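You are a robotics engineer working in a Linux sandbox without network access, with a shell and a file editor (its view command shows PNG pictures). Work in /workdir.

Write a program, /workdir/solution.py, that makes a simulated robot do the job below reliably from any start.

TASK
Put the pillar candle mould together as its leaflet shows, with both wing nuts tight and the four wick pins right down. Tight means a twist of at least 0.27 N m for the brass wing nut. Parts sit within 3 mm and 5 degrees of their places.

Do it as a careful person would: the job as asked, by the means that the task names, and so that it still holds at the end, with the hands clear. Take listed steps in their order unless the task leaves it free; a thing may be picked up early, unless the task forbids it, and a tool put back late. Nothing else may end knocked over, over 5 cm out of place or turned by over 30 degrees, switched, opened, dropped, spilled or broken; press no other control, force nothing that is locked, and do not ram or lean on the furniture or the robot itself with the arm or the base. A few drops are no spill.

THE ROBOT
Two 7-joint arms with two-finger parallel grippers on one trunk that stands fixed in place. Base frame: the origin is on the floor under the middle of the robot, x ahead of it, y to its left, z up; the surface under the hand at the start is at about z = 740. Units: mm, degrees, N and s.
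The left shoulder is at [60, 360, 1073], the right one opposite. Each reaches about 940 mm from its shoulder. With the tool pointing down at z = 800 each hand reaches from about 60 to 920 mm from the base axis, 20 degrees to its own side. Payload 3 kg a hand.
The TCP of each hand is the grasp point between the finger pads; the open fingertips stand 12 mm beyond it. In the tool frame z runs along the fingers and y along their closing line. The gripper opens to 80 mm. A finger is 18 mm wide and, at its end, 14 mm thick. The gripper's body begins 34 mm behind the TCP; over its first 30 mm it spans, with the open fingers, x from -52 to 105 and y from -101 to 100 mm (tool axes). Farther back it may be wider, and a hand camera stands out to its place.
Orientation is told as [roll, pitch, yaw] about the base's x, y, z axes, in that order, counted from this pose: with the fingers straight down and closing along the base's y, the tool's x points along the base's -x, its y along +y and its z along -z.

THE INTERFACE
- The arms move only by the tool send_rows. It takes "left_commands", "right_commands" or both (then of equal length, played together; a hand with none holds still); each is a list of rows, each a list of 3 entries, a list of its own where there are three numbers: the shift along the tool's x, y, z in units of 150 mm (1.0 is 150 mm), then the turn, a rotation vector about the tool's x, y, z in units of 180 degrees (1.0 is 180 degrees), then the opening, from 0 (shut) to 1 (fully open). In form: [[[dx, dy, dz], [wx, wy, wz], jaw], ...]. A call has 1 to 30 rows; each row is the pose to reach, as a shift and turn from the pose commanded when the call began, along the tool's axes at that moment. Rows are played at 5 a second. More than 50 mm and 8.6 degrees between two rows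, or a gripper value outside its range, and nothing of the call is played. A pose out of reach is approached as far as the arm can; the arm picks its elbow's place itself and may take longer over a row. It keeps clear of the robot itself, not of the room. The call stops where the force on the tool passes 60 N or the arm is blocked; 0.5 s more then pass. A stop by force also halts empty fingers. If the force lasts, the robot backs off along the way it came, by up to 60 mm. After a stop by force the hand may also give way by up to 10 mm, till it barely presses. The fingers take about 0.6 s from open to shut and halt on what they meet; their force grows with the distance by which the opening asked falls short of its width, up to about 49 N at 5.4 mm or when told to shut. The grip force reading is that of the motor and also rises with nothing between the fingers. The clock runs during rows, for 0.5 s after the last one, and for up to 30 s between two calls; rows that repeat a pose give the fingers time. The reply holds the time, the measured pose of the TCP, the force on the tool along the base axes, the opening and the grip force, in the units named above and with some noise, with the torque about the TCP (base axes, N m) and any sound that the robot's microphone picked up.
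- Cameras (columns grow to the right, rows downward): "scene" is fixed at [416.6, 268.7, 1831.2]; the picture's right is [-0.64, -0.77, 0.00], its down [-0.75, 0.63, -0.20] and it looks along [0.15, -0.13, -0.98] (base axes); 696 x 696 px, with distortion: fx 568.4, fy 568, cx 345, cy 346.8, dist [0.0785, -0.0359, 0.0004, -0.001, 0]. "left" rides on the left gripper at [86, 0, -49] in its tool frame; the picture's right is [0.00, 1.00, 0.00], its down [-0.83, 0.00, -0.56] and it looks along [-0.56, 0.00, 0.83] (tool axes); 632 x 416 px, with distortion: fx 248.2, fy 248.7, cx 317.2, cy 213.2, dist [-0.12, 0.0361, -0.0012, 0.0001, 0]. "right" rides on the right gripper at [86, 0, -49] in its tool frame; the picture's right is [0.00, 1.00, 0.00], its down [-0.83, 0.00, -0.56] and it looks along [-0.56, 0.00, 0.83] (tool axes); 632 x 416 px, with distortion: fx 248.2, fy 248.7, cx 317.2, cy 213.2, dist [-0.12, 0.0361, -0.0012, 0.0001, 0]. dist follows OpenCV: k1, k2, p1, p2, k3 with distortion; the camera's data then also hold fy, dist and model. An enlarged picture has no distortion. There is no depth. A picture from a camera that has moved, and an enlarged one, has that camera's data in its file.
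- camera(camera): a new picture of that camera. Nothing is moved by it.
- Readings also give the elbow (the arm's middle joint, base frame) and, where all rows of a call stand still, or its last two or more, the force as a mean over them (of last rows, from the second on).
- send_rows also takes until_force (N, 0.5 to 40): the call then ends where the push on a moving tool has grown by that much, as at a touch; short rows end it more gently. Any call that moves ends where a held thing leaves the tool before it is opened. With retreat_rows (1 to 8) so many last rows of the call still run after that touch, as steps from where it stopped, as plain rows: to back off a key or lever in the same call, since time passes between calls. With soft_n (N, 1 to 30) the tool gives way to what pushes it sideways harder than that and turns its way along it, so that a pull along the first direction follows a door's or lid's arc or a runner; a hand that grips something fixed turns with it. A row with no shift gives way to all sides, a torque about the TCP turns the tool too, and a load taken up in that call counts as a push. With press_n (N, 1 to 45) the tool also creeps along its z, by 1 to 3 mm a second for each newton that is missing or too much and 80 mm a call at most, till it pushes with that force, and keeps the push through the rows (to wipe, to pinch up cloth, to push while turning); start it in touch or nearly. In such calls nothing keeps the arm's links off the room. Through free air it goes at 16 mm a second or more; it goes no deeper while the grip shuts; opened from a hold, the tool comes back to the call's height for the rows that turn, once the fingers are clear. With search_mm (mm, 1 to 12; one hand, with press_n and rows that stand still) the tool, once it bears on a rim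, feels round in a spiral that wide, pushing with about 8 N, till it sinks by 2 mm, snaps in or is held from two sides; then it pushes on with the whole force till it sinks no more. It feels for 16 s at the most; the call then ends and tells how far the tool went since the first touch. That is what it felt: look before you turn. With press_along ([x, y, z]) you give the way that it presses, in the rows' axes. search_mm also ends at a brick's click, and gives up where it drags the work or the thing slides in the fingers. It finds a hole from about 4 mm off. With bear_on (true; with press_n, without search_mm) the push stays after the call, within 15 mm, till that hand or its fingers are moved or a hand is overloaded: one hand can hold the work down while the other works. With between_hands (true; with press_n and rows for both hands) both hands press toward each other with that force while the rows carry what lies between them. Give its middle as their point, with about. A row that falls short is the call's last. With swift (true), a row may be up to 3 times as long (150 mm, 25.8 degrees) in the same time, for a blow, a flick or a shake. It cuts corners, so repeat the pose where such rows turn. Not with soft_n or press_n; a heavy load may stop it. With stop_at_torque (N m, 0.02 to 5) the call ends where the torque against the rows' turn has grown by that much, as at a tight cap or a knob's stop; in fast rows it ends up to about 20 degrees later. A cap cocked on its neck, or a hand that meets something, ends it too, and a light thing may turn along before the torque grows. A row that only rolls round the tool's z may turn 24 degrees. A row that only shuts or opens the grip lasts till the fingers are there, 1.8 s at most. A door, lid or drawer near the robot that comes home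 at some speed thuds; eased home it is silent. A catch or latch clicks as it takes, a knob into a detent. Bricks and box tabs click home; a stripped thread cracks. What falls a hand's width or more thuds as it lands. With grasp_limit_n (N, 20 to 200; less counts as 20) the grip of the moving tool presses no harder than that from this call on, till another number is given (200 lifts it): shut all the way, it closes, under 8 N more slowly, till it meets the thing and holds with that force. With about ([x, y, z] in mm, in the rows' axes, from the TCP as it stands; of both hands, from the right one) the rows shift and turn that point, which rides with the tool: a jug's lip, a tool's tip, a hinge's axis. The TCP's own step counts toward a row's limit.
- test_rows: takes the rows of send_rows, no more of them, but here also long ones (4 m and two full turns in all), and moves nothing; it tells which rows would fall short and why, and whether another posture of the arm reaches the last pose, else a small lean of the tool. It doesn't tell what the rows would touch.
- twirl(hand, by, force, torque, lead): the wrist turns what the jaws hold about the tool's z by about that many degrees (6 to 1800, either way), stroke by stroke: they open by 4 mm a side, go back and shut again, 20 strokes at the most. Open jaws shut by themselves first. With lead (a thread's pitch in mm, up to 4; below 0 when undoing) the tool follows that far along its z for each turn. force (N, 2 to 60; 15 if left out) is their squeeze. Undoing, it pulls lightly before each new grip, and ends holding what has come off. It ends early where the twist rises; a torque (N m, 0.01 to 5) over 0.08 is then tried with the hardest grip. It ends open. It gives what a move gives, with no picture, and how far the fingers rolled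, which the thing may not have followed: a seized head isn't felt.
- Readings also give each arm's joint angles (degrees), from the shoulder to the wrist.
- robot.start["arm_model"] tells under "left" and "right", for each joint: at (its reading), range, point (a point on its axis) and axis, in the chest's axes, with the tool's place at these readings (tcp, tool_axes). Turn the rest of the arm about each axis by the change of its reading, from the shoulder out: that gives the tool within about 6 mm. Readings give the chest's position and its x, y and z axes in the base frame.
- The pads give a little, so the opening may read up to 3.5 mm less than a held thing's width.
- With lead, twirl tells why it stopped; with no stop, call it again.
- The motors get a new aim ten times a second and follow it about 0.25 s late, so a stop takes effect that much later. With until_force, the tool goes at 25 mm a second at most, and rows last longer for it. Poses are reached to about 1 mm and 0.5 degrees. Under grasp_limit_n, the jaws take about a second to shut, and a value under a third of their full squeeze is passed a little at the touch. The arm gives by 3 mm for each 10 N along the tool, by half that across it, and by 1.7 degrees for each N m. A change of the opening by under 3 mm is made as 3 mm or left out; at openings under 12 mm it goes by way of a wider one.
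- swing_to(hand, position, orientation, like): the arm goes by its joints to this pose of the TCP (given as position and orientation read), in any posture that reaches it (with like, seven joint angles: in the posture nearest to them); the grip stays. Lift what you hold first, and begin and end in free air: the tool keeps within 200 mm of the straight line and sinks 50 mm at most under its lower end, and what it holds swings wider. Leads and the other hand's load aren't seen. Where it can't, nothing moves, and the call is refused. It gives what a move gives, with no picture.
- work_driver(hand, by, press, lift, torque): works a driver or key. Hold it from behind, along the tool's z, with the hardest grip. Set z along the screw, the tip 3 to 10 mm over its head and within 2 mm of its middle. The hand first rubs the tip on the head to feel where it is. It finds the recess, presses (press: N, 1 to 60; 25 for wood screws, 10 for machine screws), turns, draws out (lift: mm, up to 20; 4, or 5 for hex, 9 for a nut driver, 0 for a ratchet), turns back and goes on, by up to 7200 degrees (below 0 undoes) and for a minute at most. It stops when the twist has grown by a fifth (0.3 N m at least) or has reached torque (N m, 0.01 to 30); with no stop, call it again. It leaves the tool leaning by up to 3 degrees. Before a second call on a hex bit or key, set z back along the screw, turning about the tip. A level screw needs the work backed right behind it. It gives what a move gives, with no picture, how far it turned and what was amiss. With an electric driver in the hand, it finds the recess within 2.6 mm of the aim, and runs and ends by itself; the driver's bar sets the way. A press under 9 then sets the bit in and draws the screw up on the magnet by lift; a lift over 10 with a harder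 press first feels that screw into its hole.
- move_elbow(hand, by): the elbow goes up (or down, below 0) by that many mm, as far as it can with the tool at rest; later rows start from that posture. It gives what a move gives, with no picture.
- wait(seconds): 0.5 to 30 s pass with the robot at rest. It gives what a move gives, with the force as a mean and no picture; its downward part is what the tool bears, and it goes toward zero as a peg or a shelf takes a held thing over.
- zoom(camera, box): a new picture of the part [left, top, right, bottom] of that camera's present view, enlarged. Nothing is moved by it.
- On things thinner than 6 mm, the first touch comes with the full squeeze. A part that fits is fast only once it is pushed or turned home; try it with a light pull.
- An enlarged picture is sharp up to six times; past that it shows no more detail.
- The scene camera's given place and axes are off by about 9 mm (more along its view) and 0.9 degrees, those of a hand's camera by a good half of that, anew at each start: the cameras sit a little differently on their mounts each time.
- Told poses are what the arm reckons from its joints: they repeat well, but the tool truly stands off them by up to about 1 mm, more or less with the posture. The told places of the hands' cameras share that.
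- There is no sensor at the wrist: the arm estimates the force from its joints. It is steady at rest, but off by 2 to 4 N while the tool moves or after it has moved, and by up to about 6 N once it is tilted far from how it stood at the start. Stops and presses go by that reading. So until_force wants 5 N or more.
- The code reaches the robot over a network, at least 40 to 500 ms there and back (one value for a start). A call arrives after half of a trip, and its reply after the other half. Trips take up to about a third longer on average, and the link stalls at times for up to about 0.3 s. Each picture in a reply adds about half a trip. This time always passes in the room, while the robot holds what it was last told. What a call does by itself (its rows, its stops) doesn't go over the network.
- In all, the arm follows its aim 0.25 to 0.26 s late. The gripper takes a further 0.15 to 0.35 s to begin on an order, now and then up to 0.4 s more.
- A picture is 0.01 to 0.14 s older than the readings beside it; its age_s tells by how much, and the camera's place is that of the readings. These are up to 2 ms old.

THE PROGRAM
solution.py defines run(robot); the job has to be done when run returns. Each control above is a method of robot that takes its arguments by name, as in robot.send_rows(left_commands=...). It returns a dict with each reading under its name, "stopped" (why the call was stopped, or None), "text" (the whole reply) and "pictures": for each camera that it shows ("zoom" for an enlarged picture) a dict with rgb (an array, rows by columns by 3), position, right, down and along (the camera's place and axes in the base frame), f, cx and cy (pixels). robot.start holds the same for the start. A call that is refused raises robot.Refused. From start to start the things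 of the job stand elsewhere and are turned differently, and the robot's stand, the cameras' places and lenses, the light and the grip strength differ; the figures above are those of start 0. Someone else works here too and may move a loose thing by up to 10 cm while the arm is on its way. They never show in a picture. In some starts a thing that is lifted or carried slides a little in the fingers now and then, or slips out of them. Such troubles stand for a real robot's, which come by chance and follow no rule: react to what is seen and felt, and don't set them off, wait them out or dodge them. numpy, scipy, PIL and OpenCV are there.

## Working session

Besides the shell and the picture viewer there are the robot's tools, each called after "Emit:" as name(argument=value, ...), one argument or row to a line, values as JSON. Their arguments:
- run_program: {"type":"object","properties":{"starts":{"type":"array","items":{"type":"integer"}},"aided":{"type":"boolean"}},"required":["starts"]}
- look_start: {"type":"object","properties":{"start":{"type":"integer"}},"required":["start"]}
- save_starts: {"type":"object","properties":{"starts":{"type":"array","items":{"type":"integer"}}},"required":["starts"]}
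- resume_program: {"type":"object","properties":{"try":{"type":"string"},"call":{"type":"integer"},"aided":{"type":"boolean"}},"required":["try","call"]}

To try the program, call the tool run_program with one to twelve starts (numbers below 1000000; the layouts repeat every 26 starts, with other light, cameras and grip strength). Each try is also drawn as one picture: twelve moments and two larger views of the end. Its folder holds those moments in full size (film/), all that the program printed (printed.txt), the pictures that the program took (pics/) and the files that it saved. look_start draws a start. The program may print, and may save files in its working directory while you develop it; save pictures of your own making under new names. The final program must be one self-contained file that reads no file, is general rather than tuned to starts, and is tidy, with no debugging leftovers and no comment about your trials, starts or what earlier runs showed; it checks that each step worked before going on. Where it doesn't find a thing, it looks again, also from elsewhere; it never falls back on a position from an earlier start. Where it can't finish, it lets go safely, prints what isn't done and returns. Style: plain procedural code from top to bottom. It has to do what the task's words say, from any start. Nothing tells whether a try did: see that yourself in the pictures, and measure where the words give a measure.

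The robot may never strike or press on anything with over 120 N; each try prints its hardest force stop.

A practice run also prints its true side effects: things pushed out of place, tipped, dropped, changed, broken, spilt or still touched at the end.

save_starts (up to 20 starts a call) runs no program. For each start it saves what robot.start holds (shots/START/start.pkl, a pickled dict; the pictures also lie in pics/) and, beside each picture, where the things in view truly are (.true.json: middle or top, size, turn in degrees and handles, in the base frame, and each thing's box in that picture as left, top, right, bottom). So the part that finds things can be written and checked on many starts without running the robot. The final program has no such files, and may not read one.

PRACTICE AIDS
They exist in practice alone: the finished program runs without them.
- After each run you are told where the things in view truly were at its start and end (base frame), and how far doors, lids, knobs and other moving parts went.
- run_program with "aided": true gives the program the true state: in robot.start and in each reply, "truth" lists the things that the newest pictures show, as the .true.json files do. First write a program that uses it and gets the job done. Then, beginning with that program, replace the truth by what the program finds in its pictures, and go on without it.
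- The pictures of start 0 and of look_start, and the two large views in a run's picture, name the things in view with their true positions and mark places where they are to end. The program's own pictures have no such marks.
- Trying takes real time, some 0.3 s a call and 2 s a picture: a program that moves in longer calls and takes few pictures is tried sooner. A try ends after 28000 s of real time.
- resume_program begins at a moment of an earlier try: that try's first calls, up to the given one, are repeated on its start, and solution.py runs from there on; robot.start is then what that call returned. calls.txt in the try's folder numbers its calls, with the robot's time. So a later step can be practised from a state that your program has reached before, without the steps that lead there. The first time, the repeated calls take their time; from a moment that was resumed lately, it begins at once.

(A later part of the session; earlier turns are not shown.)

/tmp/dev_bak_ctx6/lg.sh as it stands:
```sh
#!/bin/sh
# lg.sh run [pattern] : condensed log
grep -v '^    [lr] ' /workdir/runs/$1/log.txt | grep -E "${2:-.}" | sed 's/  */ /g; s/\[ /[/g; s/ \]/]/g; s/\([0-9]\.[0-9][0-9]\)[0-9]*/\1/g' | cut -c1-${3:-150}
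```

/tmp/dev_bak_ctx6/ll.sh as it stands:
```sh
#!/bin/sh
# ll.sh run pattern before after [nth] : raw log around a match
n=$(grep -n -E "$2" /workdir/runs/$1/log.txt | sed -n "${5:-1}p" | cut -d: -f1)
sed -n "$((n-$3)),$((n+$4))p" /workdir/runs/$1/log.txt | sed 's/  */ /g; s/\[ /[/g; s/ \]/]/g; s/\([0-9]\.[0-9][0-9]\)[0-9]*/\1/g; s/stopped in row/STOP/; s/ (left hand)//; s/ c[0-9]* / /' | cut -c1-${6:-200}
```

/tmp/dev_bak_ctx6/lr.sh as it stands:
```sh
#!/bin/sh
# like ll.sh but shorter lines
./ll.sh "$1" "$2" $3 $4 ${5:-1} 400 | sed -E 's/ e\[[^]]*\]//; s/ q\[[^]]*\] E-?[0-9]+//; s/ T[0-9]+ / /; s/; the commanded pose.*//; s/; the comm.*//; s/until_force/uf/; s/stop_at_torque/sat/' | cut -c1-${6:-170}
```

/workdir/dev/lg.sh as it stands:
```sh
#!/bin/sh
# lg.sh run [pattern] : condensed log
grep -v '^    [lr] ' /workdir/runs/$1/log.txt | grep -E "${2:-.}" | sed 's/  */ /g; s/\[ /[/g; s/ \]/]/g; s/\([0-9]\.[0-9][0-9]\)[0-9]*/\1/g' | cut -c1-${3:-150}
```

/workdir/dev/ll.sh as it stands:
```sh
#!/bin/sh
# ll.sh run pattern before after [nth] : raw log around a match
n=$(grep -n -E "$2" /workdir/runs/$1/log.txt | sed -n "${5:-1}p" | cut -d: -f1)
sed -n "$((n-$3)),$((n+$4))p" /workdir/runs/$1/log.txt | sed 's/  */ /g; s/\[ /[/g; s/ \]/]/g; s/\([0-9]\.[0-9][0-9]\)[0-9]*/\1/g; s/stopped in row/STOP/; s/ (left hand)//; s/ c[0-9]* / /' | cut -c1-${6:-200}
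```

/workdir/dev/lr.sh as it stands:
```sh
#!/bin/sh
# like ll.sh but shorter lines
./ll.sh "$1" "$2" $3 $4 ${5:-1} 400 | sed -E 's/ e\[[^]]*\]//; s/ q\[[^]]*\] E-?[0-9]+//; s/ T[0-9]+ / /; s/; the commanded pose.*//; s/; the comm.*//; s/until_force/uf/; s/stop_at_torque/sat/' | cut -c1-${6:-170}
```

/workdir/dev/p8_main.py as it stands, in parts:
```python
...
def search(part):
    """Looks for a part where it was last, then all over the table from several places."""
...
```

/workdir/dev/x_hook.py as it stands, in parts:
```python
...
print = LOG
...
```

Emit:
run_program(
  starts=[12,8,2,7],
)

```text
start 12: the program ran to its end; ended at 2416 s after 1572 calls; force stops 0; side effects: none; picture: runs/040_start12/film.png
truly, at the start (base frame, mm): mould stand middle [644.0, 312.0, 801.0], turned -79.0 degrees; red tip plug middle [639.0, 528.0, 756.0], turned -21.0 degrees; mould tube middle [580.0, 603.0, 780.0], turned -174.0 degrees; blue pin guide middle [511.0, 286.0, 752.0], turned -76.0 degrees; wick pin middle [566.0, -34.0, 809.0], turned -89.0 degrees; red tip plug middle [451.0, 551.0, 756.0], turned -95.0 degrees; mould tube middle [444.0, 406.0, 780.0], turned -123.0 degrees; blue pin guide middle [576.0, 104.0, 752.0], turned -125.0 degrees; wick pin middle [608.0, -33.0, 809.0], turned -89.0 degrees; red tip plug middle [880.0, 636.0, 756.0], turned -85.0 degrees; mould tube middle [738.0, 591.0, 780.0], turned 76.0 degrees; blue pin guide middle [487.0, 191.0, 752.0], turned -92.0 degrees; wick pin middle [652.0, -31.0, 809.0], turned -89.0 degrees; red tip plug middle [544.0, 509.0, 756.0], turned 159.0 degrees; mould tube middle [805.0, 591.0, 780.0], turned -81.0 degrees; blue pin guide middle [757.0, 96.0, 752.0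], turned 37.0 degrees
truly, at the end (base frame, mm): mould stand middle [642.0, 312.0, 801.0], turned -80.0 degrees; red tip plug middle [638.0, 339.0, 768.0], turned -34.0 degrees; mould tube middle [656.0, 232.0, 805.0], turned -58.0 degrees; blue pin guide middle [511.0, 286.0, 752.0], turned -76.0 degrees; wick pin middle [566.0, -34.0, 809.0], turned -89.0 degrees; red tip plug middle [628.0, 392.0, 768.0], turned -104.0 degrees; mould tube middle [628.0, 393.0, 805.0], turned 139.0 degrees; blue pin guide middle [576.0, 104.0, 752.0], turned -125.0 degrees; wick pin middle [608.0, -33.0, 809.0], turned -89.0 degrees; red tip plug middle [655.0, 231.0, 768.0], turned -5.0 degrees; mould tube middle [638.0, 339.0, 805.0], turned 77.0 degrees; blue pin guide middle [487.0, 191.0, 752.0], turned -92.0 degrees; wick pin middle [652.0, -31.0, 809.0], turned -89.0 degrees; red tip plug middle [648.0, 285.0, 768.0], turned -118.0 degrees; mould tube middle [648.0, 285.0, 805.0], turned -81.0 degrees; blue pin guide middle [757.0, 96.0, 752.0], turned 37.0 degrees

start 8: the program ran to its end; ended at 1978 s after 1521 calls; force stops 1, the hardest at 60 N; side effects: none; picture: runs/040_start8/film.png
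truly, at the start (base frame, mm): mould stand middle [699.0, 133.0, 797.0], turned -95.0 degrees; red tip plug middle [602.0, 457.0, 751.0], turned 21.0 degrees; mould tube middle [545.0, 243.0, 775.0], turned -12.0 degrees; blue pin guide middle [525.0, 0.0, 748.0], turned 39.0 degrees; wick pin middle [694.0, -121.0, 804.0], turned -101.0 degrees; red tip plug middle [813.0, 479.0, 751.0], turned 4.0 degrees; mould tube middle [563.0, 382.0, 775.0], turned -179.0 degrees; blue pin guide middle [809.0, -44.0, 748.0], turned -62.0 degrees; wick pin middle [735.0, -129.0, 804.0], turned -101.0 degrees; red tip plug middle [755.0, 345.0, 751.0], turned 102.0 degrees; mould tube middle [688.0, 451.0, 775.0], turned -3.0 degrees; blue pin guide middle [595.0, -33.0, 748.0], turned -104.0 degrees; wick pin middle [778.0, -136.0, 804.0], turned -101.0 degrees; red tip plug middle [834.0, 349.0, 751.0], turned -93.0 degrees; mould tube middle [907.0, 450.0, 775.0], turned 54.0 degrees; blue pin guide middle [893.0, -173.0, 748.0], turned -58.0 degrees
truly, at the end (base frame, mm): mould stand middle [695.0, 132.0, 797.0], turned -93.0 degrees; red tip plug middle [697.0, 159.0, 763.0], turned 78.0 degrees; mould tube middle [700.0, 211.0, 800.0], turned -11.0 degrees; blue pin guide middle [525.0, 0.0, 748.0], turned 39.0 degrees; wick pin middle [694.0, -121.0, 804.0], turned -101.0 degrees; red tip plug middle [691.0, 51.0, 763.0], turned 112.0 degrees; mould tube middle [694.0, 103.0, 800.0], turned 180.0 degrees; blue pin guide middle [809.0, -44.0, 748.0], turned -62.0 degrees; wick pin middle [735.0, -129.0, 804.0], turned -101.0 degrees; red tip plug middle [700.0, 212.0, 763.0], turned -131.0 degrees; mould tube middle [698.0, 159.0, 800.0], turned -1.0 degrees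; blue pin guide middle [595.0, -33.0, 748.0], turned -104.0 degrees; wick pin middle [778.0, -136.0, 804.0], turned -101.0 degrees; red tip plug middle [694.0, 104.0, 763.0], turned -163.0 degrees; mould tube middle [692.0, 51.0, 800.0], turned 126.0 degrees; blue pin guide middle [893.0, -173.0, 748.0], turned -58.0 degrees

start 2: the program ran to its end; ended at 1217 s after 720 calls; force stops 0; side effects: none; picture: runs/040_start2/film.png
truly, at the start (base frame, mm): mould stand middle [640.0, 180.0, 787.0], turned -88.0 degrees; red tip plug middle [374.0, 462.0, 741.0], turned 76.0 degrees; mould tube middle [609.0, 386.0, 765.0], turned -72.0 degrees; blue pin guide middle [630.0, -53.0, 737.0], turned 120.0 degrees; wick pin middle [745.0, -163.0, 794.0], turned -60.0 degrees; red tip plug middle [443.0, 203.0, 741.0], turned -95.0 degrees; mould tube middle [519.0, 392.0, 765.0], turned -166.0 degrees; blue pin guide middle [486.0, -124.0, 737.0], turned 105.0 degrees; wick pin middle [782.0, -141.0, 794.0], turned -60.0 degrees; red tip plug middle [366.0, 233.0, 741.0], turned 142.0 degrees; mould tube middle [697.0, 381.0, 765.0], turned 75.0 degrees; blue pin guide middle [565.0, 63.0, 737.0], turned 72.0 degrees; wick pin middle [819.0, -118.0, 794.0], turned -60.0 degrees; red tip plug middle [741.0, 489.0, 741.0], turned -40.0 degrees; mould tube middle [815.0, 448.0, 765.0], turned 0.0 degrees; blue pin guide middle [768.0, -10.0, 737.0], turned -173.0 degrees
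truly, at the end (base frame, mm): mould stand middle [640.0, 180.0, 787.0], turned -88.0 degrees; red tip plug middle [643.0, 99.0, 753.0], turned 83.0 degrees; mould tube middle [639.0, 206.0, 790.0], turned -63.0 degrees; blue pin guide middle [630.0, -53.0, 737.0], turned 120.0 degrees; wick pin middle [745.0, -163.0, 794.0], turned -60.0 degrees; red tip plug middle [638.0, 206.0, 753.0], turned -70.0 degrees; mould tube middle [636.0, 261.0, 790.0], turned -165.0 degrees; blue pin guide middle [486.0, -124.0, 737.0], turned 105.0 degrees; wick pin middle [782.0, -141.0, 794.0], turned -60.0 degrees; red tip plug middle [637.0, 261.0, 753.0], turned -2.0 degrees; mould tube middle [643.0, 99.0, 790.0], turned 64.0 degrees; blue pin guide middle [565.0, 63.0, 737.0], turned 72.0 degrees; wick pin middle [819.0, -118.0, 794.0], turned -60.0 degrees; red tip plug middle [641.0, 153.0, 753.0], turned -78.0 degrees; mould tube middle [641.0, 152.0, 790.0], turned -1.0 degrees; blue pin guide middle [768.0, -10.0, 737.0], turned -173.0 degrees

start 7: the program ran to its end; ended at 1902 s after 1410 calls; force stops 0; side effects: none; picture: runs/040_start7/film.png
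truly, at the start (base frame, mm): mould stand middle [649.0, 128.0, 802.0], turned -93.0 degrees; red tip plug middle [767.0, 327.0, 756.0], turned -128.0 degrees; mould tube middle [915.0, 372.0, 780.0], turned -44.0 degrees; blue pin guide middle [544.0, -55.0, 752.0], turned 178.0 degrees; wick pin middle [665.0, -153.0, 809.0], turned -127.0 degrees; red tip plug middle [519.0, 121.0, 756.0], turned -80.0 degrees; mould tube middle [659.0, 455.0, 780.0], turned 138.0 degrees; blue pin guide middle [592.0, -165.0, 752.0], turned -16.0 degrees; wick pin middle [698.0, -178.0, 809.0], turned -127.0 degrees; red tip plug middle [575.0, 304.0, 756.0], turned 176.0 degrees; mould tube middle [482.0, 403.0, 780.0], turned -89.0 degrees; blue pin guide middle [422.0, -39.0, 752.0], turned -160.0 degrees; wick pin middle [735.0, -203.0, 809.0], turned -127.0 degrees; red tip plug middle [553.0, 475.0, 756.0], turned 2.0 degrees; mould tube middle [822.0, 410.0, 780.0], turned 108.0 degrees; blue pin guide middle [497.0, -137.0, 752.0], turned -143.0 degrees
truly, at the end (base frame, mm): mould stand middle [648.0, 129.0, 802.0], turned -94.0 degrees; red tip plug middle [653.0, 209.0, 768.0], turned 161.0 degrees; mould tube middle [644.0, 48.0, 805.0], turned -116.0 degrees; blue pin guide middle [544.0, -55.0, 752.0], turned 178.0 degrees; wick pin middle [665.0, -153.0, 809.0], turned -127.0 degrees; red tip plug middle [650.0, 156.0, 768.0], turned -87.0 degrees; mould tube middle [652.0, 209.0, 805.0], turned 145.0 degrees; blue pin guide middle [592.0, -165.0, 752.0], turned -16.0 degrees; wick pin middle [698.0, -178.0, 809.0], turned -127.0 degrees; red tip plug middle [647.0, 102.0, 768.0], turned 178.0 degrees; mould tube middle [650.0, 155.0, 805.0], turned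 -88.0 degrees; blue pin guide middle [422.0, -39.0, 752.0], turned -160.0 degrees; wick pin middle [735.0, -203.0, 809.0], turned -127.0 degrees; red tip plug middle [644.0, 48.0, 768.0], turned 57.0 degrees; mould tube middle [647.0, 102.0, 805.0], turned 109.0 degrees; blue pin guide middle [497.0, -137.0, 752.0], turned -143.0 degrees
```

```bash
cd /workdir/dev; for s in 12 8 2 7; do echo == $s; ./lg.sh 040_start$s "Setback|Stopped|Not done|=== (plate|nut)|TWIST|UNDO|STATE snug|While" 90 | uniq -c | sed 's/^ *1 //' | head -32; done
```

```text
== 12
Setback: the grip on the plug failed
Setback: the arm stopped on its way: stopped in row 5 (left hand): the held thing left the
=== plate 0.0 t608.4 T471
Setback: the arm stopped on its way: stopped in row 4 (left hand): the held thing left the
=== plate 0.0 t682.9 T521
=== nut -128.0 t714.8 T551
=== nut 128.0 t909.8 T819
STATE snug t1125.2
TWIST 0.04 -104.90 3 False
TWIST 0.12 -120.19 3 True
TWIST 0.09 -124.29 2 True
TWIST 0.09 -129.8 3 True
TWIST 0.14 -133.7 4.5 True
TWIST 0.11 -138.7 3 True
TWIST 0.14 -145.9 4.5 True
TWIST 0.25 -165.90 4.5 False
Setback: the stand turns with the nut
STATE snug t1607.5
TWIST 0.11 13.6 2 True
TWIST 0.16 11.1 3 True
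TWIST 0.25 7.60 4.5 True
Setback: the stand turns with the nut
STATE snug t1775.1
TWIST 0.25 7.20 4.5 True
Setback: the stand turns with the nut
STATE snug t1865.8
TWIST -0.00 27.40 2 True
TWIST 0.21 6.20 4.5 True
Setback: the stand turns with the nut
STATE snug t1983.0
TWIST 0.18 3.29 2 True
Setback: the stand turns with the nut
== 8
Setback: the plug is not where it was
Setback: the plug does not go into its place
=== plate 0.0 t519.9 T425
=== nut -128.0 t547.8 T451
Setback: the nut is not seen on its rod
=== nut -128.0 t657.7 T605
=== nut 128.0 t769.5 T739
STATE snug t963.1
TWIST 0.00 28.30 4.5 True
TWIST 0.00 -53.60 2 True
TWIST 0.07 -111.09 2 True
TWIST 0.09 -115.70 3 True
TWIST 0.12 -121.0 4.5 True
TWIST 0.11 -131.9 4.5 True
TWIST 0.10 -137.59 4.5 True
TWIST 0.12 -143.10 2 True
TWIST 0.07 -148.3 4.5 True
TWIST 0.18 -154.3 4.5 True
Setback: the stand turns with the nut
STATE snug t1376.0
TWIST 0.18 21.1 4.5 True
Setback: the stand turns with the nut
STATE snug t1459.9
TWIST -0.03 40.7 2 True
TWIST 0.23 19.40 4.5 True
Setback: the stand turns with the nut
STATE snug t1559.8
TWIST 0.09 12.99 4.5 True
TWIST 0.24 8.20 4.5 True
Setback: the stand turns with the nut
STATE snug t1678.4
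TWIST 0.24 6.70 2 True
== 2
=== plate 0.0 t355.3 T299
=== nut -128.0 t385.7 T331
=== nut 128.0 t597.0 T755
Setback: the nut did not stay where it was put
=== nut 128.0 t687.5 T811
Setback: the nut did not stay where it was put
=== nut 128.0 t787.2 T871
Setback: the nut did not stay where it was put
=== nut 128.0 t876.6 T924
Setback: the nut did not stay where it was put
=== nut 128.0 t984.9 T986
Setback: the nut did not stay where it was put
=== nut 128.0 t1081.4 T1042
Setback: the nut did not stay where it was put
      2 Setback: the arm stopped on its way: fell short
Not done: nut, guide, guide, guide, guide, pin, pin, pin, pin, tightening the nuts
== 7
Setback: the tube is not where it was
=== plate 0.0 t398.6 T350
=== nut -128.0 t421.6 T377
=== nut 128.0 t593.3 T614
Setback: the nut did not stay where it was put
=== nut 128.0 t684.3 T673
Setback: the nut did not stay where it was put
=== nut 128.0 t767.0 T727
STATE snug t897.7
TWIST 0.07 -143.3 2 True
TWIST 0.07 -146.8 4.5 True
TWIST 0.15 -153.6 3 True
TWIST 0.12 -174.10 2 True
TWIST 0.18 -176.8 4.5 True
Setback: the stand turns with the nut
STATE snug t1162.6
TWIST 0.19 0.10 2 True
Setback: the stand turns with the nut
STATE snug t1232.7
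TWIST 0.01 1.60 2 True
TWIST 0.12 -1.09 3 True
TWIST 0.32 -7.60 4.5 True
Setback: the stand turns with the nut
STATE snug t1372.2
TWIST 0.16 -9.39 2 True
TWIST 0.09 -14.79 2 True
TWIST 0.21 -16.99 4.5 True
Setback: the stand turns with the nut
STATE snug t1504.2
TWIST 0.24 -17.19 4.5 True
Setback: the stand turns with the nut
STATE snug t1583.5
```

```bash
cd /workdir/dev; cat > tw.py <<'EOF'
import sys,re,numpy as np
out=[]
for l in open('/workdir/runs/%s/log.txt'%sys.argv[1]):
    if l.startswith('TW ['):
        a=np.array(l[4:l.index(']')].split(),float); y,o=l[l.index(']')+1:].split()
        out.append(f"{y}:{a.mean():.2f}"+('o' if float(o)>19 else '')+('' if len(a)>2 else '?'))
    elif l.startswith('NUT'): out.append('\nNUT '+re.sub(r' +',' ',l[4:l.index(']')+1])+' w%.0f'%float(l[l.index(']')+1:].split()[0]))
    elif l.startswith('TWIST'): out.append('<%.2f>'%float(l.split()[1]))
    elif l.startswith('UNDO'): out.append('\n'+l)
    elif 'fit stand' in l and out and 'r[' in l and '\n' not in out[-1][:1]: out.append('\nstand '+re.sub(r' +',' ',l[l.index('d['):-1]))
s=' '.join(out).split('\n'); k=next(i for i,x in enumerate(s) if ':' in x)
print('\n'.join(s[k-1:]))
EOF
python3 tw.py 040_start12; python3 tw.py 040_start7; grep "^TW \[" ../runs/040_start12/log.txt | tail -12
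```

```text
NUT [-0.92 -0.06 1.08] w-126 
NUT [-1.13 -0.03 0.73] w-126 53.9:-0.02o 34.3:0.07? 14.1:0.01? -5.8:0.00? -26.0:0.01? -45.8:0.01? -65.8:-0.01? -85.7:0.04? -105.6:-0.01? -125.7:0.03? -145.8:-0.10? -166.0:-0.05? 
NUT [-1.46 -0.32 0.86] w15 14.9:-0.07o -4.7:0.06? -25.0:0.10? -45.0:0.01? -64.8:-0.05? -85.1:-0.01? -105.1:0.10? -105.8:0.12 -106.9:0.12 -107.9:0.03 -107.9:-0.01o <0.05> -120.6:0.01 -122.0:0.15 -123.3:0.10 -123.3:-0.02o <0.12> -125.1:-0.01 -126.4:-0.04 -126.4:-0.14o <0.10> -130.6:-0.03 -131.5:-0.01 -132.8:-0.14 -132.8:-0.24o <0.10> -134.3:0.08 -135.7:0.07 -136.7:0.07 -138.4:0.14 -138.4:0.00o <0.14> -139.5:0.13 -140.3:0.14 -141.6:0.03 -142.1:-0.09o <0.11> -146.5:0.15 -147.7:0.19 -148.9:0.10 -150.4:0.13 -150.8:-0.02o <0.15> -166.1:0.30? -167.4:0.28 -168.0:0.19 -169.2:0.28 -170.7:0.25 -171.2:-0.00o <0.26> 
stand d[-0.83 -0.19 -0.03] r[-0. 0. -0.36] 
NUT [-0.43 -0.25 -0.47] w36 36.0:0.01o 16.1:-0.16? 13.3:0.07 12.0:0.12 11.5:0.00o <0.11> 10.5:0.05 9.3:0.12 8.2:0.12 7.7:-0.04o <0.16> 7.1:0.20 5.9:0.07 4.6:0.10 3.0:0.16 2.5:-0.09o <0.25> 
stand d[ 0. 0.1 -0.03] r[-0. 0. -0.09] 
NUT [-0.25 -0. -0.23] w30 30.4:-0.02o 10.4:-0.18? 7.0:0.06 5.7:0.17 4.5:0.32 2.8:0.32 2.3:0.06o <0.26> 
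stand d[-0.67 0.03 -0.02] r[-0. -0. 0.03] 
NUT [-0. 0.13 -0.5 ] w29 29.1:-0.07o 27.0:-0.06 25.4:-0.03 25.4:-0.03o <-0.01> 5.3:0.20 4.4:0.29 3.1:0.37 1.5:0.27 1.5:0.05o <0.22> 
stand d[ 1.66 0.42 -0.02] r[-0. -0. 0.06] 
NUT [-1.32 0.01 0.28] w28 27.4:0.10o 7.4:0.08? 2.6:0.17 1.4:0.18 0.9:-0.01o <0.19> 
stand d[-1.37 -0.3 -0.02] r[-0. 0. -0.13] 
NUT [-0.37 -0.06 -0.25] w27 26.9:0.06o 23.4:0.01 21.6:0.07 22.1:0.11o <-0.04> 2.2:0.21? 0.6:0.25 -0.6:0.16 -0.9:-0.01o <0.16> -1.6:0.34 -2.8:0.32 -4.0:0.27 -5.6:0.28 -6.1:-0.00o <0.28> 
stand d[ 0.71 0.18 -0.02] r[-0. -0. -0.11] 
NUT [-1.04 -0.05 0.32] w21 20.9:-0.02o 0.5:-0.06? -3.5:0.07 -4.5:0.11 -5.7:0.11 -7.5:0.27 -8.0:0.01o <0.26> 
stand d[-0.88 -0.27 -0.02] r[ 0. 0. -0.11] 
NUT [-0.45 0.08 -0.03] w20 19.7:0.03o -0.6:-0.15? -4.4:0.12 -5.6:0.15 -6.1:0.02o <0.13> -7.3:0.18 -8.5:0.16 -9.6:0.32 -11.3:0.22 -11.8:-0.01o <0.23>
NUT [-0.63 -0.18 1.21] w-105 
NUT [-0.43 -0.4 1.25] w-104 75.5:-0.06o 55.9:-0.04? 35.6:0.08? 15.8:-0.07? -4.1:-0.05? -24.2:0.07? -44.5:-0.01? -64.3:-0.11? -84.3:0.01? -104.5:0.08? -124.1:0.03? -143.7:0.05 -145.0:-0.03 -145.5:-0.10o <0.07> -147.3:0.05 -148.6:0.12 -149.8:0.13 -151.2:0.13 -151.6:0.05o <0.07> -154.1:0.19 -155.3:0.18 -156.6:0.15 -157.1:0.00o <0.15> -174.5:0.13 -175.9:-0.01 -176.4:-0.14o <0.13> -177.1:0.09 -178.5:0.21 -179.9:0.16 -181.6:0.10 -182.1:-0.08o <0.18> 
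stand d[-0.53 -0.01 -0.03] r[ 0. -0. -0.16] 
NUT [-0.26 -0.23 0. ] w25 24.4:0.15o 4.6:-0.06? -0.4:0.13 -1.6:0.23 -2.1:0.04o <0.20> 
stand d[ 0.25 0.25 -0.03] r[-0. -0. 0.09] 
NUT [-0.46 -0.37 0.2 ] w24 24.3:0.07o 4.2:-0.22? 1.0:0.01 -0.4:0.00 -0.4:-0.02o <0.02> -1.8:0.16 -2.7:0.18 -3.9:0.07 -4.4:-0.05o <0.12> -8.2:0.16 -9.3:0.20 -10.6:0.20 -12.2:0.29 -12.7:-0.03o <0.32> 
stand d[-0.15 -0.13 -0.03] r[ 0. 0. -0.14] 
NUT [-0.42 -0.12 0.16] w16 16.0:0.04o -4.1:-0.07? -10.0:0.12 -11.3:0.10 -11.3:-0.07o <0.17> -15.3:0.13 -16.5:0.02 -17.0:-0.08o <0.09> -17.6:0.08 -18.8:0.10 -20.3:0.25 -21.7:0.17 -22.2:-0.05o <0.21> 
stand d[-0.16 0.15 -0.03] r[ 0. -0. -0.07] 
NUT [-0.22 -0.31 -0.01] w6 6.2:0.05o -13.8:-0.04? -17.7:0.05 -18.9:0.21 -20.2:0.30 -21.8:0.26 -21.8:0.01o <0.25> 
stand d[ 0.08 -0.02 -0.02] r[ 0. -0. -0.03] 
NUT [-0.58 -0.27 0.11] w5 5.3:0.07o -14.9:0.05? -18.7:0.08 -20.2:0.12 -20.2:-0.05o <0.17> -21.2:0.14 -22.4:0.09 -23.5:0.06 -24.0:-0.10o <0.16> -24.6:0.19 -25.7:0.26 -27.0:0.08 -28.6:0.20 -29.1:-0.06o <0.26> 
stand d[-0.1 0.07 -0.03] r[ 0. -0. -0.02] 
NUT [-0.32 -0.38 -0.19] w0 -0.1:0.07o -20.1:0.05? -23.7:0.11 -24.5:0.13 -25.0:-0.01o <0.14> -26.4:0.15 -27.5:0.13 -29.2:0.20 -30.5:0.30 -31.0:0.00o <0.30> 
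stand d[ 0.09 -0.27 -0.02] r[ 0. 0. -0.02] 
NUT [-0.57 -0.07 -0.1 ] w-3 -2.7:-0.07o -22.7:-0.10? -27.1:0.09 -28.2:0.18 -29.2:0.23 -31.0:0.30 -31.4:0.05o <0.26>
TW [0.25 0.28 0.37 0.15 0.36 0.21] -7.5 13.8
TW [0.01 0.   0.01 0.01 0.01 0.01] -8.0 19.8
TW [0.03 0.03 0.02 0.03 0.03 0.03] 19.7 20.0
TW [-0.06 -0.24] -0.6 13.5
TW [0.18 0.19 0.08 0.13 0.03 0.12] -4.4 13.5
TW [0.15 0.21 0.12 0.25 0.1  0.06] -5.6 13.5
TW [0.02 0.03 0.02 0.03 0.02 0.01] -6.1 19.5
TW [0.11 0.36 0.13 0.18 0.16 0.12] -7.3 13.5
TW [0.22 0.07 0.07 0.21 0.27 0.12] -8.5 13.5
TW [0.39 0.33 0.39 0.38 0.23 0.19] -9.6 13.8
TW [0.13 0.29 0.25 0.04 0.26 0.33] -11.3 13.8
TW [-0.01  0.   -0.01 -0.01 -0.01 -0.01] -11.8 19.8
```

```bash
cd /workdir/dev; ./lg.sh 040_start2 | sed -n '/=== nut 128/,$p' | grep -v -E "fit (stand|plate)|clear_hand|audit|look_at" | head -30;  ./lr.sh 040_start2 "did not stay" 22 0 | head -14; ./lr.sh 040_start2 "fell short" 5 1
```

```text
=== nut 128.0 t597.0 T755
draw_in nut@[533.11 317.04 738.83]
 fit nut v85 q0.93 n69 d[-0.35 0.08 0.02] r[0.05 -1.57 0.68]
examine nut@[557.49 393.2 738.85] [560.68 398.95 730.5]
 recognise nut v[86, 87] at [560.68 398.95 730.5]
EXAMINE nut 0.14 [571.34 396.82 737.38] 5.23
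Setback: the nut did not stay where it was put
 fit nut v88 q0.85 n63 d[-0.32 0.74 -0.06] r[0.01 -0.01 -0.47]
search nut@[557.49 393.2 738.85]
examine nut@[557.49 393.2 738.85] [560.68 398.95 729.95]
 recognise nut v[90, 91] at [560.68 398.95 729.95]
EXAMINE nut 0.12 [559.23 390.82 735.14] 91.65
examine nut@[557.49 393.2 738.85] [539.49 324.28 730.5]
 recognise nut v[97, 98] at [539.49 324.28 730.5]
EXAMINE nut 0.91 [534.78 315.61 737.7] 90.48
=== nut 128.0 t687.5 T811
draw_in nut@[534.78 315.61 737.7]
 fit nut v99 q0.93 n63 d[0.33 -0.21 0.02] r[0.66 -0.1 0.13]
examine nut@[455.11 315.4 737.72] [458.37 321.11 730.5]
 recognise nut v[100, 101] at [458.37 321.11 730.5]
EXAMINE nut 0.11 [464.02 322.36 742.99] 10.00
Setback: the nut did not stay where it was put
 fit nut v102 q0.86 n61 d[0.31 0.7 0.23] r[0.02 0.03 0.04]
search nut@[455.11 315.4 737.72]
examine nut@[455.11 315.4 737.72] [458.37 321.11 730.5]
 recognise nut v[104, 105] at [458.37 321.11 730.5]
EXAMINE nut 0.08 [442.95 315.78 735.32] 88.54
examine nut@[455.11 315.4 737.72] [537.31 321.97 730.5]
 recognise nut v[111, 112] at [537.31 321.97 730.5]
EXAMINE nut 0.87 [533.23 314.1 737.97] 89.96
 l 2r p[635.4 308.4 874.7] a[-34.4 0.2 0.1] F[0.5 -0.6 -0.4] Tz-0.04 o18.6 g0.0 t597.0 
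 fit nut v83 q0.89 n49 d[-0.38 -0.38 -0.44] r[-0.15 -0.11 -1.09]
NUT [-0.38 -0.38 0.06] -4.53 0.37
 fit nut v84 q0.91 n50 d[-0.28 -0.43 -0.03] r[-0.17 -0.03 0.13]
=== nut 128.0 t597.0 T755
draw_in nut@[533.11 317.04 738.83]
 l 2r p[635.3 308.3 884.] a[-34.4 0.2 0.2] F[1.3 -0.6 0.] Tz-0.07 o60.2 g0.0 t600.0 
 l 4r p[536.6 323.3 884.2] a[-31.4 -0.2 -0.1] F[0.7 1.7 -1.1] Tz0.06 o60.2 g0.0 t601.5 
 l 3r p[536.5 322.6 828.8] a[-31.4 -0.2 -0.1] F[-0.3 -0.2 -1.] Tz-0.01 o60.2 g0.0 t602.8 
 fit nut v85 q0.93 n69 d[-0.35 0.08 0.02] r[0.05 -1.57 0.68]
 l 3r p[536.3 322.5 828.8] a[-31.4 -0.2 -0.1] F[-0.5 -0.3 -1.2] Tz-0.05 o0.0 g39.6 t605.1 
 l 2r p[536.3 322.5 828.8] a[-31.4 -0.2 -0.1] F[-0.4 -0.3 -1.1] Tz-0.06 o0.0 g39.2 t606.2 
 l 21r p[536.1 322.5 769.7] a[-31.4 -0.2 -0.1] F[1.2 0.3 -0.2] Tz-0.1 o0.0 g39.6 t611.1 {'uf': 7} 
 l 10r p[536.5 322.8 757.9] a[-31.4 -0.2 -0.1] F[1.4 1.1 2.4] Tz-0.18 o0.0 g39.6 t613.2 {'uf': 7} STOP 7: the force on the tool changed by as much as w 
 l 7r p[560.7 150.8 1100.] a[0.1 15. -0.2] F[0.2 1.1 -0.3] Tz-0.11 o79.8 g0.0 t1150.9 
 l 2r p[559.9 150.4 1099.9] a[0.1 15. -0.1] F[-0.6 0. 0.5] Tz-0.05 o79.8 g0.0 t1152.0 
 l 7r p[539.7 380.5 1079.7] a[-0.1 15. 0.2] F[2.2 0. -0.6] Tz-0.22 o79.8 g0.1 t1154.4 
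 l 6r p[750. 379.6 1078.7] a[0.1 10.3 0.3] F[0.3 0.2 -0.6] Tz-0.29 o79.8 g0.1 t1156.7 
 l 9r p[711.8 109. 1079.4] a[-15.4 10. -0.1] F[-0.3 -0.3 -0.7] Tz0.08 o79.8 g0.1 t1159.5 
Setback: the arm stopped on its way: fell short
clear_hand left
```

```bash
cd /workdir/dev; for n in 1 2 3 4; do ./lr.sh 040_start2 "until_force': 25" 1 0 $n | cut -c1-125; done; for n in 1 2 3; do ./lr.sh 040_start7 "until_force': 25" 1 0 $n| cut -c1-125; done; ./lg.sh 040_start7 | sed -n '/=== nut 128/,$p' | grep -E "draw_in|EXAMINE|pick" | head -14; ./ll.sh 040_start2 "fell short" 4 3 1 200
```

```text
 l 10r p[536.5 322.8 757.9] a[-31.4 -0.2 -0.1] F[1.4 1.1 2.4] Tz-0.18 o0.0 g39.6 t613.2 {'uf': 7} STOP 7: the force on the to
 l 17r p[559.9 398.7 756.4] a[-31.4 -0.2 0.] F[0.7 -0.1 0.4] Tz-0.05 o0.0 g39.4 t617.3 {'uf': 25} 
 l 10r p[538.6 321.3 757.2] a[-47.6 0.1 -0.1] F[-0.2 0.3 0.6] Tz0.11 o0.0 g40.3 t707.0 {'uf': 7} STOP 6: the force on the too
 l 18r p[458.1 320.4 756.3] a[-47.6 0.1 -0.1] F[1.5 1. 0.1] Tz-0.23 o0.0 g40.8 t711.4 {'uf': 25} 
 l 10r p[537.3 320.1 757.3] a[-23.9 -0.1 0.] F[0.7 0. 2.4] Tz0.05 o0.0 g35.8 t804.0 {'uf': 7} STOP 6: the force on the tool c
 l 18r p[460.5 295. 756.6] a[-23.9 -0.1 0.] F[0.7 -0.1 0.1] Tz-0.03 o0.0 g35.5 t808.3 {'uf': 25} 
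 l 10r p[536.3 319.6 757.3] a[-48. 0. -0.1] F[0.2 1. 1.2] Tz-0.09 o0.0 g40.7 t897.4 {'uf': 7} STOP 7: the force on the tool c
 l 18r p[559.3 396.1 755.9] a[-48. 0. -0.1] F[0. 0.9 1.] Tz-0.14 o0.0 g40.8 t901.7 {'uf': 25} 
 l 10r p[543. 40. 772.2] a[-20.6 -0. 0.2] F[-0.4 1.5 -1.9] Tz-0.02 o0.0 g35.1 t610.1 {'uf': 7} STOP 7: the force on the tool 
 l 17r p[495.5 103.7 771.7] a[-20.6 -0.1 0.2] F[0.5 -2.2 -3.] Tz-0.11 o0.0 g34.8 t614.1 {'uf': 25} 
 l 10r p[541.1 49.6 771.8] a[-28. -0.1 0.2] F[-0.3 0.9 0.] Tz-0.01 o0.0 g34.1 t699.6 {'uf': 7} STOP 7: the force on the tool 
 l 18r p[473.9 2.3 770.8] a[-28.1 -0.1 0.2] F[-0.4 1. -1.7] Tz-0.09 o0.0 g34.8 t703.8 {'uf': 25} 
draw_in nut@[541.06 33.96 753.51]
EXAMINE nut 0.15 [500.16 100.18 734.74] 11.20
EXAMINE nut 0.14 [500.89 103.94 736.4] 4.81
EXAMINE nut 0.87 [538.21 42.82 752.52] 90.39
draw_in nut@[538.21 42.82 752.52]
EXAMINE nut 0.15 [478.32 1.72 743.29] 5.40
EXAMINE nut 0.18 [482.08 -1.42 746.79] 1.72
EXAMINE nut 0.85 [529.28 36.66 745.29] 0.83
pick nut@[529.28 36.66 745.29] namespace(hand='left', position=array([5
 l 2r e[-0.1 0.4 -0.1] p[559.9 150.4 1099.9] a[0.1 15. -0.1] F[-0.6 0. 0.5] Tz-0.05 o79.8 g0.0 q[141 -13 -115 103 -5 83 28] E59 t1152.0 T1081 
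 l 7r e[-0.3 0.5 -0.3] p[539.7 380.5 1079.7] a[-0.1 15. 0.2] F[2.2 0. -0.6] Tz-0.22 o79.8 g0.1 q[122 5 -126 118 3 79 -5] E-21 t1154.4 T1083 
 l 6r e[0. -0.4 -1.3] p[750. 379.6 1078.7] a[0.1 10.3 0.3] F[0.3 0.2 -0.6] Tz-0.29 o79.8 g0.1 q[148 -43 -130 64 -29 94 12] E71 t1156.7 T1084 
 l 9r e[11.8 79. -0.6] p[711.8 109. 1079.4] a[-15.4 10. -0.1] F[-0.3 -0.3 -0.7] Tz0.08 o79.8 g0.1 q[163 -64 -94 58 -61 108 28] E138 t1159.5 T1086 
Setback: the arm stopped on its way: fell short
clear_hand left
 l 3r e[0. 0. 0.] p[711.7 108.9 1079.4] a[-15.4 10. -0.1] F[-0.3 -0.3 -0.8] Tz0.07 o79.8 g0.1 q[163 -64 -94 58 -61 108 28] E109 t1162.0 T1087 
 l 2r e[0. 0. 0.] p[711.7 108.9 1079.4] a[-15.4 10. -0.1] F[-0.3 -0.3 -0.8] Tz0.07 o79.8 g0.0 q[163 -64 -94 58 -61 108 28] E109 t1163.1 T1088 sed: invalid option -- '1'
Usage: sed [OPTION]... {script-only-if-no-other-script} [input-file]...

  -n, --quiet, --silent
                 suppress automatic printing of pattern space
      --debug
                 annotate program execution
  -e script, --expression=script
                 add the script to the commands to be executed
  -f script-file, --file=script-file
                 add the contents of script-file to the commands to be executed
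  --follow-symlinks
                 follow symlinks when processing in place
  -i[SUFFIX], --in-place[=SUFFIX]
                 edit files in place (makes backup if SUFFIX supplied)
  -l N, --line-length=N
                 specify the desired line-wrap length for the 'l' command
  --posix
                 disable all GNU extensions.
  -E, -r, --regexp-extended
                 use extended regular expressions in the script
                 (for portability use POSIX -E).
  -s, --separate
                 consider files as separate rather than as a single,
                 continuous long stream.
      --sandbox
                 operate in sandbox mode (disable e/r/w commands).
  -u, --unbuffered
                 load minimal amounts of data from the input files and flush
                 the output buffers more often
  -z, --null-data
                 separate lines by NUL characters
      --help     display this help and exit
      --version  output version information and exit

If no -e, --expression, -f, or --file option is given, then the first
non-option argument is taken as the sed script to interpret.  All
remaining arguments are names of input files; if no input files are
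specified, then the standard input is read.

GNU sed home page: <https://www.gnu.org/software/sed/>.
General help using GNU software: <https://www.gnu.org/gethelp/>.
```

```bash
cd /workdir/dev; sed -i 's/\$5/${5:-1}/' ll.sh; cat ll.sh; ./lg.sh 040_start8 | sed -n '1,/=== tube/p' | grep -E "===|REST|ARM|Setback|pick|insert" | cut -c1-70 | head -50; ./lr.sh 040_start8 "passed|60 N" 6 3
```

```text
#!/bin/sh
# ll.sh run pattern before after [nth] : raw log around a match
n=$(grep -n -E "$2" /workdir/runs/$1/log.txt | sed -n "${5:-1}p" | cut -d: -f1)
sed -n "$((n-$3)),$((n+$4))p" /workdir/runs/$1/log.txt | sed 's/  */ /g; s/\[ /[/g; s/ \]/]/g; s/\([0-9]\.[0-9][0-9]\)[0-9]*/\1/g; s/stopped in row/STOP/; s/ (left hand)//; s/ c[0-9]* / /' | cut -c1-${6:-200}
=== plug -81.0 t107.7 T80
pick plug@[755.26 343.64 740.7] namespace(hand='left', position=array(
Setback: the plug is not where it was
=== plug -81.0 t168.0 T120
pick plug@[661.73 352.08 741.33] namespace(hand='left', position=array
insert plug@[661.29 352.9 741.3] -81.0 -129.91
ARM [0.48 -0.16 0.] 0.81
REST plug 2.17 [0.2 2.2 0.8]
ARM [0.13 -0.19 0.] 0.88
REST plug 1.59 [2.9 1.8 -0.9]
ARM [-0.09 0.07 -0.] 0.84
REST plug 2.60 [-2.1 0.9 0.8]
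ARM [-0.1 0.09 -0.] 0.90
REST plug 2.50 [0.7 -0.1 -0.2]
ARM [-0.32 -0.1 0.] 0.87
REST plug 2.39 [2.1 0.8 -0.2]
ARM [-0.24 -0.16 -0.] 0.82
REST plug 1.50 [2.5 -0.9 -0.3]
ARM [-0.88 -0.01 0.] 0.75
REST plug 4.00 [0.7 0.6 0.6]
ARM [-0.93 0.09 0.] 0.73
REST plug 2.53 [0.6 0.8 0.2]
ARM [-0.84 -0.19 0.] 0.78
REST plug 2.60 [0.6 2.4 -0.4]
ARM [-0.49 0.05 -0.] 0.73
REST plug 2.25 [0.9 0.6 0.3]
Setback: the plug does not go into its place
=== plug -81.0 t258.6 T202
pick plug@[460.05 400.36 741.38] namespace(hand='left', position=array
insert plug@[459.68 399.93 741.36] -81.0 -135.88
ARM [0.37 -0.58 0.] 0.73
REST plug 0.71 [1.2 0.4 1.8]
=== plug -27.0 t286.9 T223
pick plug@[602.49 456.23 740.7] namespace(hand='left', position=array(
insert plug@[601.45 456.24 741.14] -27.0 81.54
ARM [0.04 -0.33 -0.] 0.68
REST plug 1.01 [0.5 -1. 1.5]
ARM [0.08 -0.37 -0.] 0.67
REST plug 1.65 [-0.1 0.4 0.6]
ARM [0.12 -0.12 0.] 0.80
REST plug -0.06 [1.2 -1. -1.7]
=== plug 27.0 t324.9 T256
pick plug@[833.54 346.29 740.7] namespace(hand='left', position=array(
insert plug@[833.17 346.77 741.37] 27.0 -66.86
ARM [-0.04 -0.07 0.] 0.80
REST plug 0.26 [-0.8 0.2 0.6]
=== plug 81.0 t350.6 T279
pick plug@[812.84 476.61 740.7] namespace(hand='left', position=array(
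insert plug@[812.5 478.09 741.6] 81.0 60.93
ARM [-0.19 0.54 -0.] 0.88
 l 2r p[697.7 130.4 917.9] a[-0.1 0. 0.2] F[0.4 1.1 -0.8] Tz-0.1 o80.1 g0.0 t30.3 
 l 12r p[697.5 130.7 917.4] a[80.1 -0.2 0.] F[0.1 0.5 0.3] Tz-0.04 o80.1 g0.0 t33.6 
 l 2r p[697.4 130.8 918.5] a[80. -0.2 0.] F[0.1 -1.2 -0.4] Tz-0.09 o80.1 g0.0 t34.6 
 l 3r p[697.4 130.8 918.4] a[80. -0.2 0.] F[0. -1.1 -0.4] Tz-0.1 o0.0 g41.2 t37.0 
 l 12r p[709.2 259.6 915.9] a[-0. -0.2 0.] F[0.6 1.7 1.2] Tz-0.11 o0.0 g41.3 t40.0 
 l 2r p[709.4 259.4 886.3] a[0.1 -0.2 0.] F[-2.5 0.6 1.] Tz-0.06 o0.0 g41.1 t41.0 
 l 11r p[709.6 259. 865.7] a[0.1 -0.3 0.] F[-2.5 0.1 3.3] Tz-0.07 o0.0 g0.1 t42.8 {'uf': 7} STOP 6: the force on the tool passed its limit at 60 
 l 3r p[709.5 259.3 915.1] a[0.1 -0.3 0.] F[-0.1 -1.2 -0.6] Tz0.0 o0.0 g0.2 t44.0 
 l 21r p[700.7 153. 903.5] a[-153.9 0.1 0.1] F[-0.7 0.9 0.3] Tz0.03 o79.8 g0.0 t48.9 
 l 5r p[698.8 131.6 900.9] a[-185.1 -0.2 -0.2] F[0. 0.2 2.] Tz-0.09 o79.8 g0.0 t50.5 
```

```bash
cd /workdir/dev; cat > q.py <<'EOF'
import sys,re,glob,numpy as np
for f in sorted(sum((glob.glob('/workdir/runs/%s_*/log.txt'%a) for a in sys.argv[1:]),[])):
    for h in 'lr':
        q=np.array([re.search(r'q\[([^\]]*)\]',l).group(1).split() for l in open(f) if l.startswith('    '+h+' ')],float)
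        if h=='l' or len(q)>40: print(f.split('/')[3],h,q.min(0).astype(int),q.max(0).astype(int))
EOF
python3 q.py 036 038 040; grep '^    l' ../runs/040_start2/log.txt | sed -E 's/.* p(\[[^]]*\]) a(\[[^]]*\]).*q(\[[^]]*\]) (E[-0-9]*) (t[0-9]*).*/\1 \2 \3 \4 \5/; s/  */ /g' | awk -F't' '$NF>820' | awk 'NR%7==0' | head -24
```

```text
036_start1 l [ -60  -44  -36   24  -60   -9 -153] [ 76  77  61 164  27 105  96]
036_start10 l [ -42  -42  -32   46  -52   17 -156] [ 49  51  79 148  15  99  97]
036_start2 l [-145  -43  -34   47  -67   -7 -209] [ 43  60 131 168  58  98 105]
036_start4 l [ -57  -47  -39   45 -101   17 -161] [ 57  78  72 156  28  96 100]
038_start12 l [ -25  -41  -29   35  -20   10 -176] [ 35  84  13 149  19  97  76]
038_start14 l [-144  -42  -43   42  -61   -8 -208] [ 60  82 132 164  77  99  88]
038_start15 l [-132  -60  -55   39  -74  -14 -177] [ 97  85 140 165  46 102 114]
038_start8 l [ -89  -41  -29   48  -54   -6 -156] [ 46  70  71 155  60  97  97]
040_start12 l [-144  -58 -117   38  -46   -6 -193] [111  81 152 158 114  99 100]
040_start12 r [  -9  -43  -34   48  -25   34 -143] [ 69  68  13 149  23  80  15]
040_start2 l [ -46  -83 -130   47  -71  -15 -177] [163  65  63 168  62 110 104]
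040_start7 l [ -54  -50  -42   48  -54  -12 -163] [ 59  75  73 156  31  97 114]
040_start8 l [ -56  -40  -75   48 -102  -17 -178] [103  71  63 156  53  96  98]
[489.6 298.7 920.3] [ 5.9 15. -0.1] [ 15 1 -8 138 4 54 10] E0 t839
[ 540.4 379.6 1080.5] [-0.1 15.1 0.2] [ -2 -2 0 118 0 79 -2] E0 t855
[531.2 350.5 853.1] [100.2 14.9 -0.2] [ 14 11 -13 142 37 29 67] E-12 t875
[536. 319.7 769.5] [-48. -0.1 -0.1] [ 7 25 -1 139 2 15 -45] E-5 t895
[579.7 417.8 853.1] [49.3 15.1 -0.2] [ 2 21 -11 123 18 48 26] E-13 t912
[639.1 179.9 921.3] [-177.9 0. 0. ] [ -7 22 25 114 -13 46 -151] E46 t933
[541.5 373.7 839. ] [-131. 14.8 0.1] [-11 13 7 143 -45 17 -92] E17 t952
[ 540.5 -40.3 1079.9] [-10.1 15. -0.2] [18 23 23 85 -1 86 31] E40 t971
[540.7 321.7 829.6] [ 24.2 -15. 0. ] [ 27 16 -22 147 -16 4 46] E-33 t991
[463.6 346.1 838.5] [ 24.2 -15. 0.2] [ 55 9 -52 162 -11 -1 40] E-42 t1009
[459.4 341.7 920.6] [-106.8 -0. -0.2] [ 30 -11 -29 155 -9 34 -97] E31 t1031
[456.7 357.2 907.5] [102.9 15.2 0. ] [ 49 -14 -55 158 6 28 92] E70 t1050
[ 539.8 -39.7 1080.1] [-10. 14.9 0. ] [ 73 29 -46 84 25 90 14] E-63 t1067
[530.6 322. 828.2] [-47.5 -0.1 -0.1] [ 53 21 -43 140 34 27 -67] E-91 t1088
[454.6 297.6 842.8] [-47.4 0.1 0.1] [ 70 7 -57 155 18 21 -51] E-43 t1105
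[639. 180. 920.2] [-154.3 0.1 -0.1] [ 134 -53 -105 110 -57 65 -102] E203 t1132
[ 560.7 150.8 1100. ] [ 0.1 15. -0.2] [ 144 -12 -118 103 -4 83 27] E55 t1150
[639.4 179.2 930.4] [ 2.3 -0.2 0.2] [130 -68 -94 108 -71 79 59] E239 t1168
[457.4 298.5 843. ] [ 5.9 -0.2 0. ] [ 131 -7 -126 155 -17 20 26] E39 t1190
[ 711.2 109.1 1080.4] [-15.5 9.9 -0.1] [163 -67 -89 58 -66 110 29] E112 t1207
```

```bash
cd /workdir/dev; ./lg.sh 040_start8 | grep -B14 "not seen on its rod" | cut -c1-90; echo; ./lg.sh 040_start12 | grep -B6 -A9 -E "Setback: the (grip|arm)" | grep -v -E "fit stand|clear_hand|audit|look_at|recognise" | cut -c1-110; ./lr.sh 040_start12 "Setback: the arm" 3 0 1 150;  ./lr.sh 040_start12 "Setback: the arm" 3 0 2 150
```

```text
 fit plate v108 q0.82 n70 d[-0.49 0.05 0.] r[0. -0. 0.]
ARM [-0.49 0.05 0.] 0.81
REST nut 4.14 [-1.2 1.6 2.4]
 fit nut v109 q0.92 n56 d[-2.96 -0.43 2.32] r[-0.04 0.46 -0.32]
 fit plate v109 q0.81 n71 d[-0.38 0.17 0.] r[0. -0. 0.]
ARM [-0.38 0.17 0.] 0.81
REST nut 4.30 [0.2 0.7 0.2]
 fit nut v110 q0.88 n54 d[-2.92 -0.2 2.27] r[-0.15 -1.15 0.01]
 fit plate v110 q0.79 n64 d[-0.51 -0.06 0.] r[0. -0. 0.]
ARM [-0.51 -0.06 0.] 0.79
REST nut 2.95 [-0.6 0.6 -0.4]
PULL [-1. 0. 0.3] [6.1 7.7 1.7]
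screw_down nut@[705.36 258.6 854.37] 0.5
 fit nut v111 q0.81 n60 d[-3.03 -0.6 0.88] r[0.06 -0.01 -1.47]
Setback: the nut is not seen on its rod

EXAMINE nut 0.83 [565.9 207.43 753.16] 90.15
STATE plug t127.9
=== plug -81.0 t127.9 T89
pick plug@[544.62 508.58 745.4] namespace(hand='left', position=array([5
 fit plug v25 q0.89 n145 d[-0.45 0.41 0.01] r[0.06 -0.03 0.61]
Setback: the grip on the plug failed
search plug@[544.17 508.99 745.41]
examine plug@[544.17 508.99 745.41] [544.16 508.98 745.38]
--
STATE tube t356.0
=== tube -81.0 t356.0 T268
pick tube@[580.55 602.6 745.4] namespace(hand='left', position=array([5
 fit tube v59 q0.84 n161 d[-0.33 -0.2 0.19] r[0.07 0.01 -1.25]
 fit tube v60 q0.80 n158 d[0.08 0. -0.49] r[-0.1 -0.09 -0.01]
insert tube@[580.61 602.16 746.08] -81.0 72.13
Setback: the arm stopped on its way: stopped in row 5 (left hand): the held thing left the tool; the commanded
 fit plug v61 q0.84 n92 d[0.41 -0.01 -0.13] r[0.24 0.39 -0.01]
 fit plug v61 q0.71 n96 d[0.83 -0.9 -0.05] r[0.61 0.25 -0.01]
 fit plug v61 q0.76 n91 d[1.06 -0.14 -0.05] r[0.36 0.3 -0.03]
--
STATE plate t608.4
=== plate 0.0 t608.4 T471
pick plate@[765. 309. 757.4] namespace(hand='left', position=array([7
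 fit plate v91 q0.96 n242 d[-0.11 2.01 0.14] r[-0.01 -0.02 0.31]
 fit plate v92 q0.92 n206 d[2.27 -0.15 -0.19] r[0.06 0.14 -0.1]
insert plate@[767.04 311.17 758.3] 0.0 -169.35
Setback: the arm stopped on its way: stopped in row 4 (left hand): the held thing left the tool; the commanded
 fit tube v93 q0.95 n168 d[-0.13 0.32 0.11] r[-0.28 -0.05 -0.]
 fit tube v93 q0.94 n167 d[0.14 0.5 -0.07] r[0.15 0.16 0.04]
 fit tube v93 q0.93 n165 d[0.09 0.37 -0.01] r[-0.03 0.06 -0.01]
 fit tube v60 q0.80 n158 d[0.08 0. -0.49] r[-0.1 -0.09 -0.01]
insert tube@[580.61 602.16 746.08] -81.0 72.13
 l 7r p[580.6 602.2 907.1] a[69.8 -0.1 0.1] F[-0.7 0.1 1.2] Tz-0.08 o0.0 g0.1 t369.8 STOP 5: the held thing left the tool
Setback: the arm stopped on its way: STOP 5: the held thing left the tool
 fit plate v92 q0.92 n206 d[2.27 -0.15 -0.19] r[0.06 0.14 -0.1]
insert plate@[767.04 311.17 758.3] 0.0 -169.35
 l 6r p[764.4 311.3 853.2] a[-179.6 14.9 0.] F[-1.9 -0.3 1.3] Tz-0.07 o0.0 g41.7 t623.8 STOP 4: the held thing left the tool
Setback: the arm stopped on its way: STOP 4: the held thing left the tool
```

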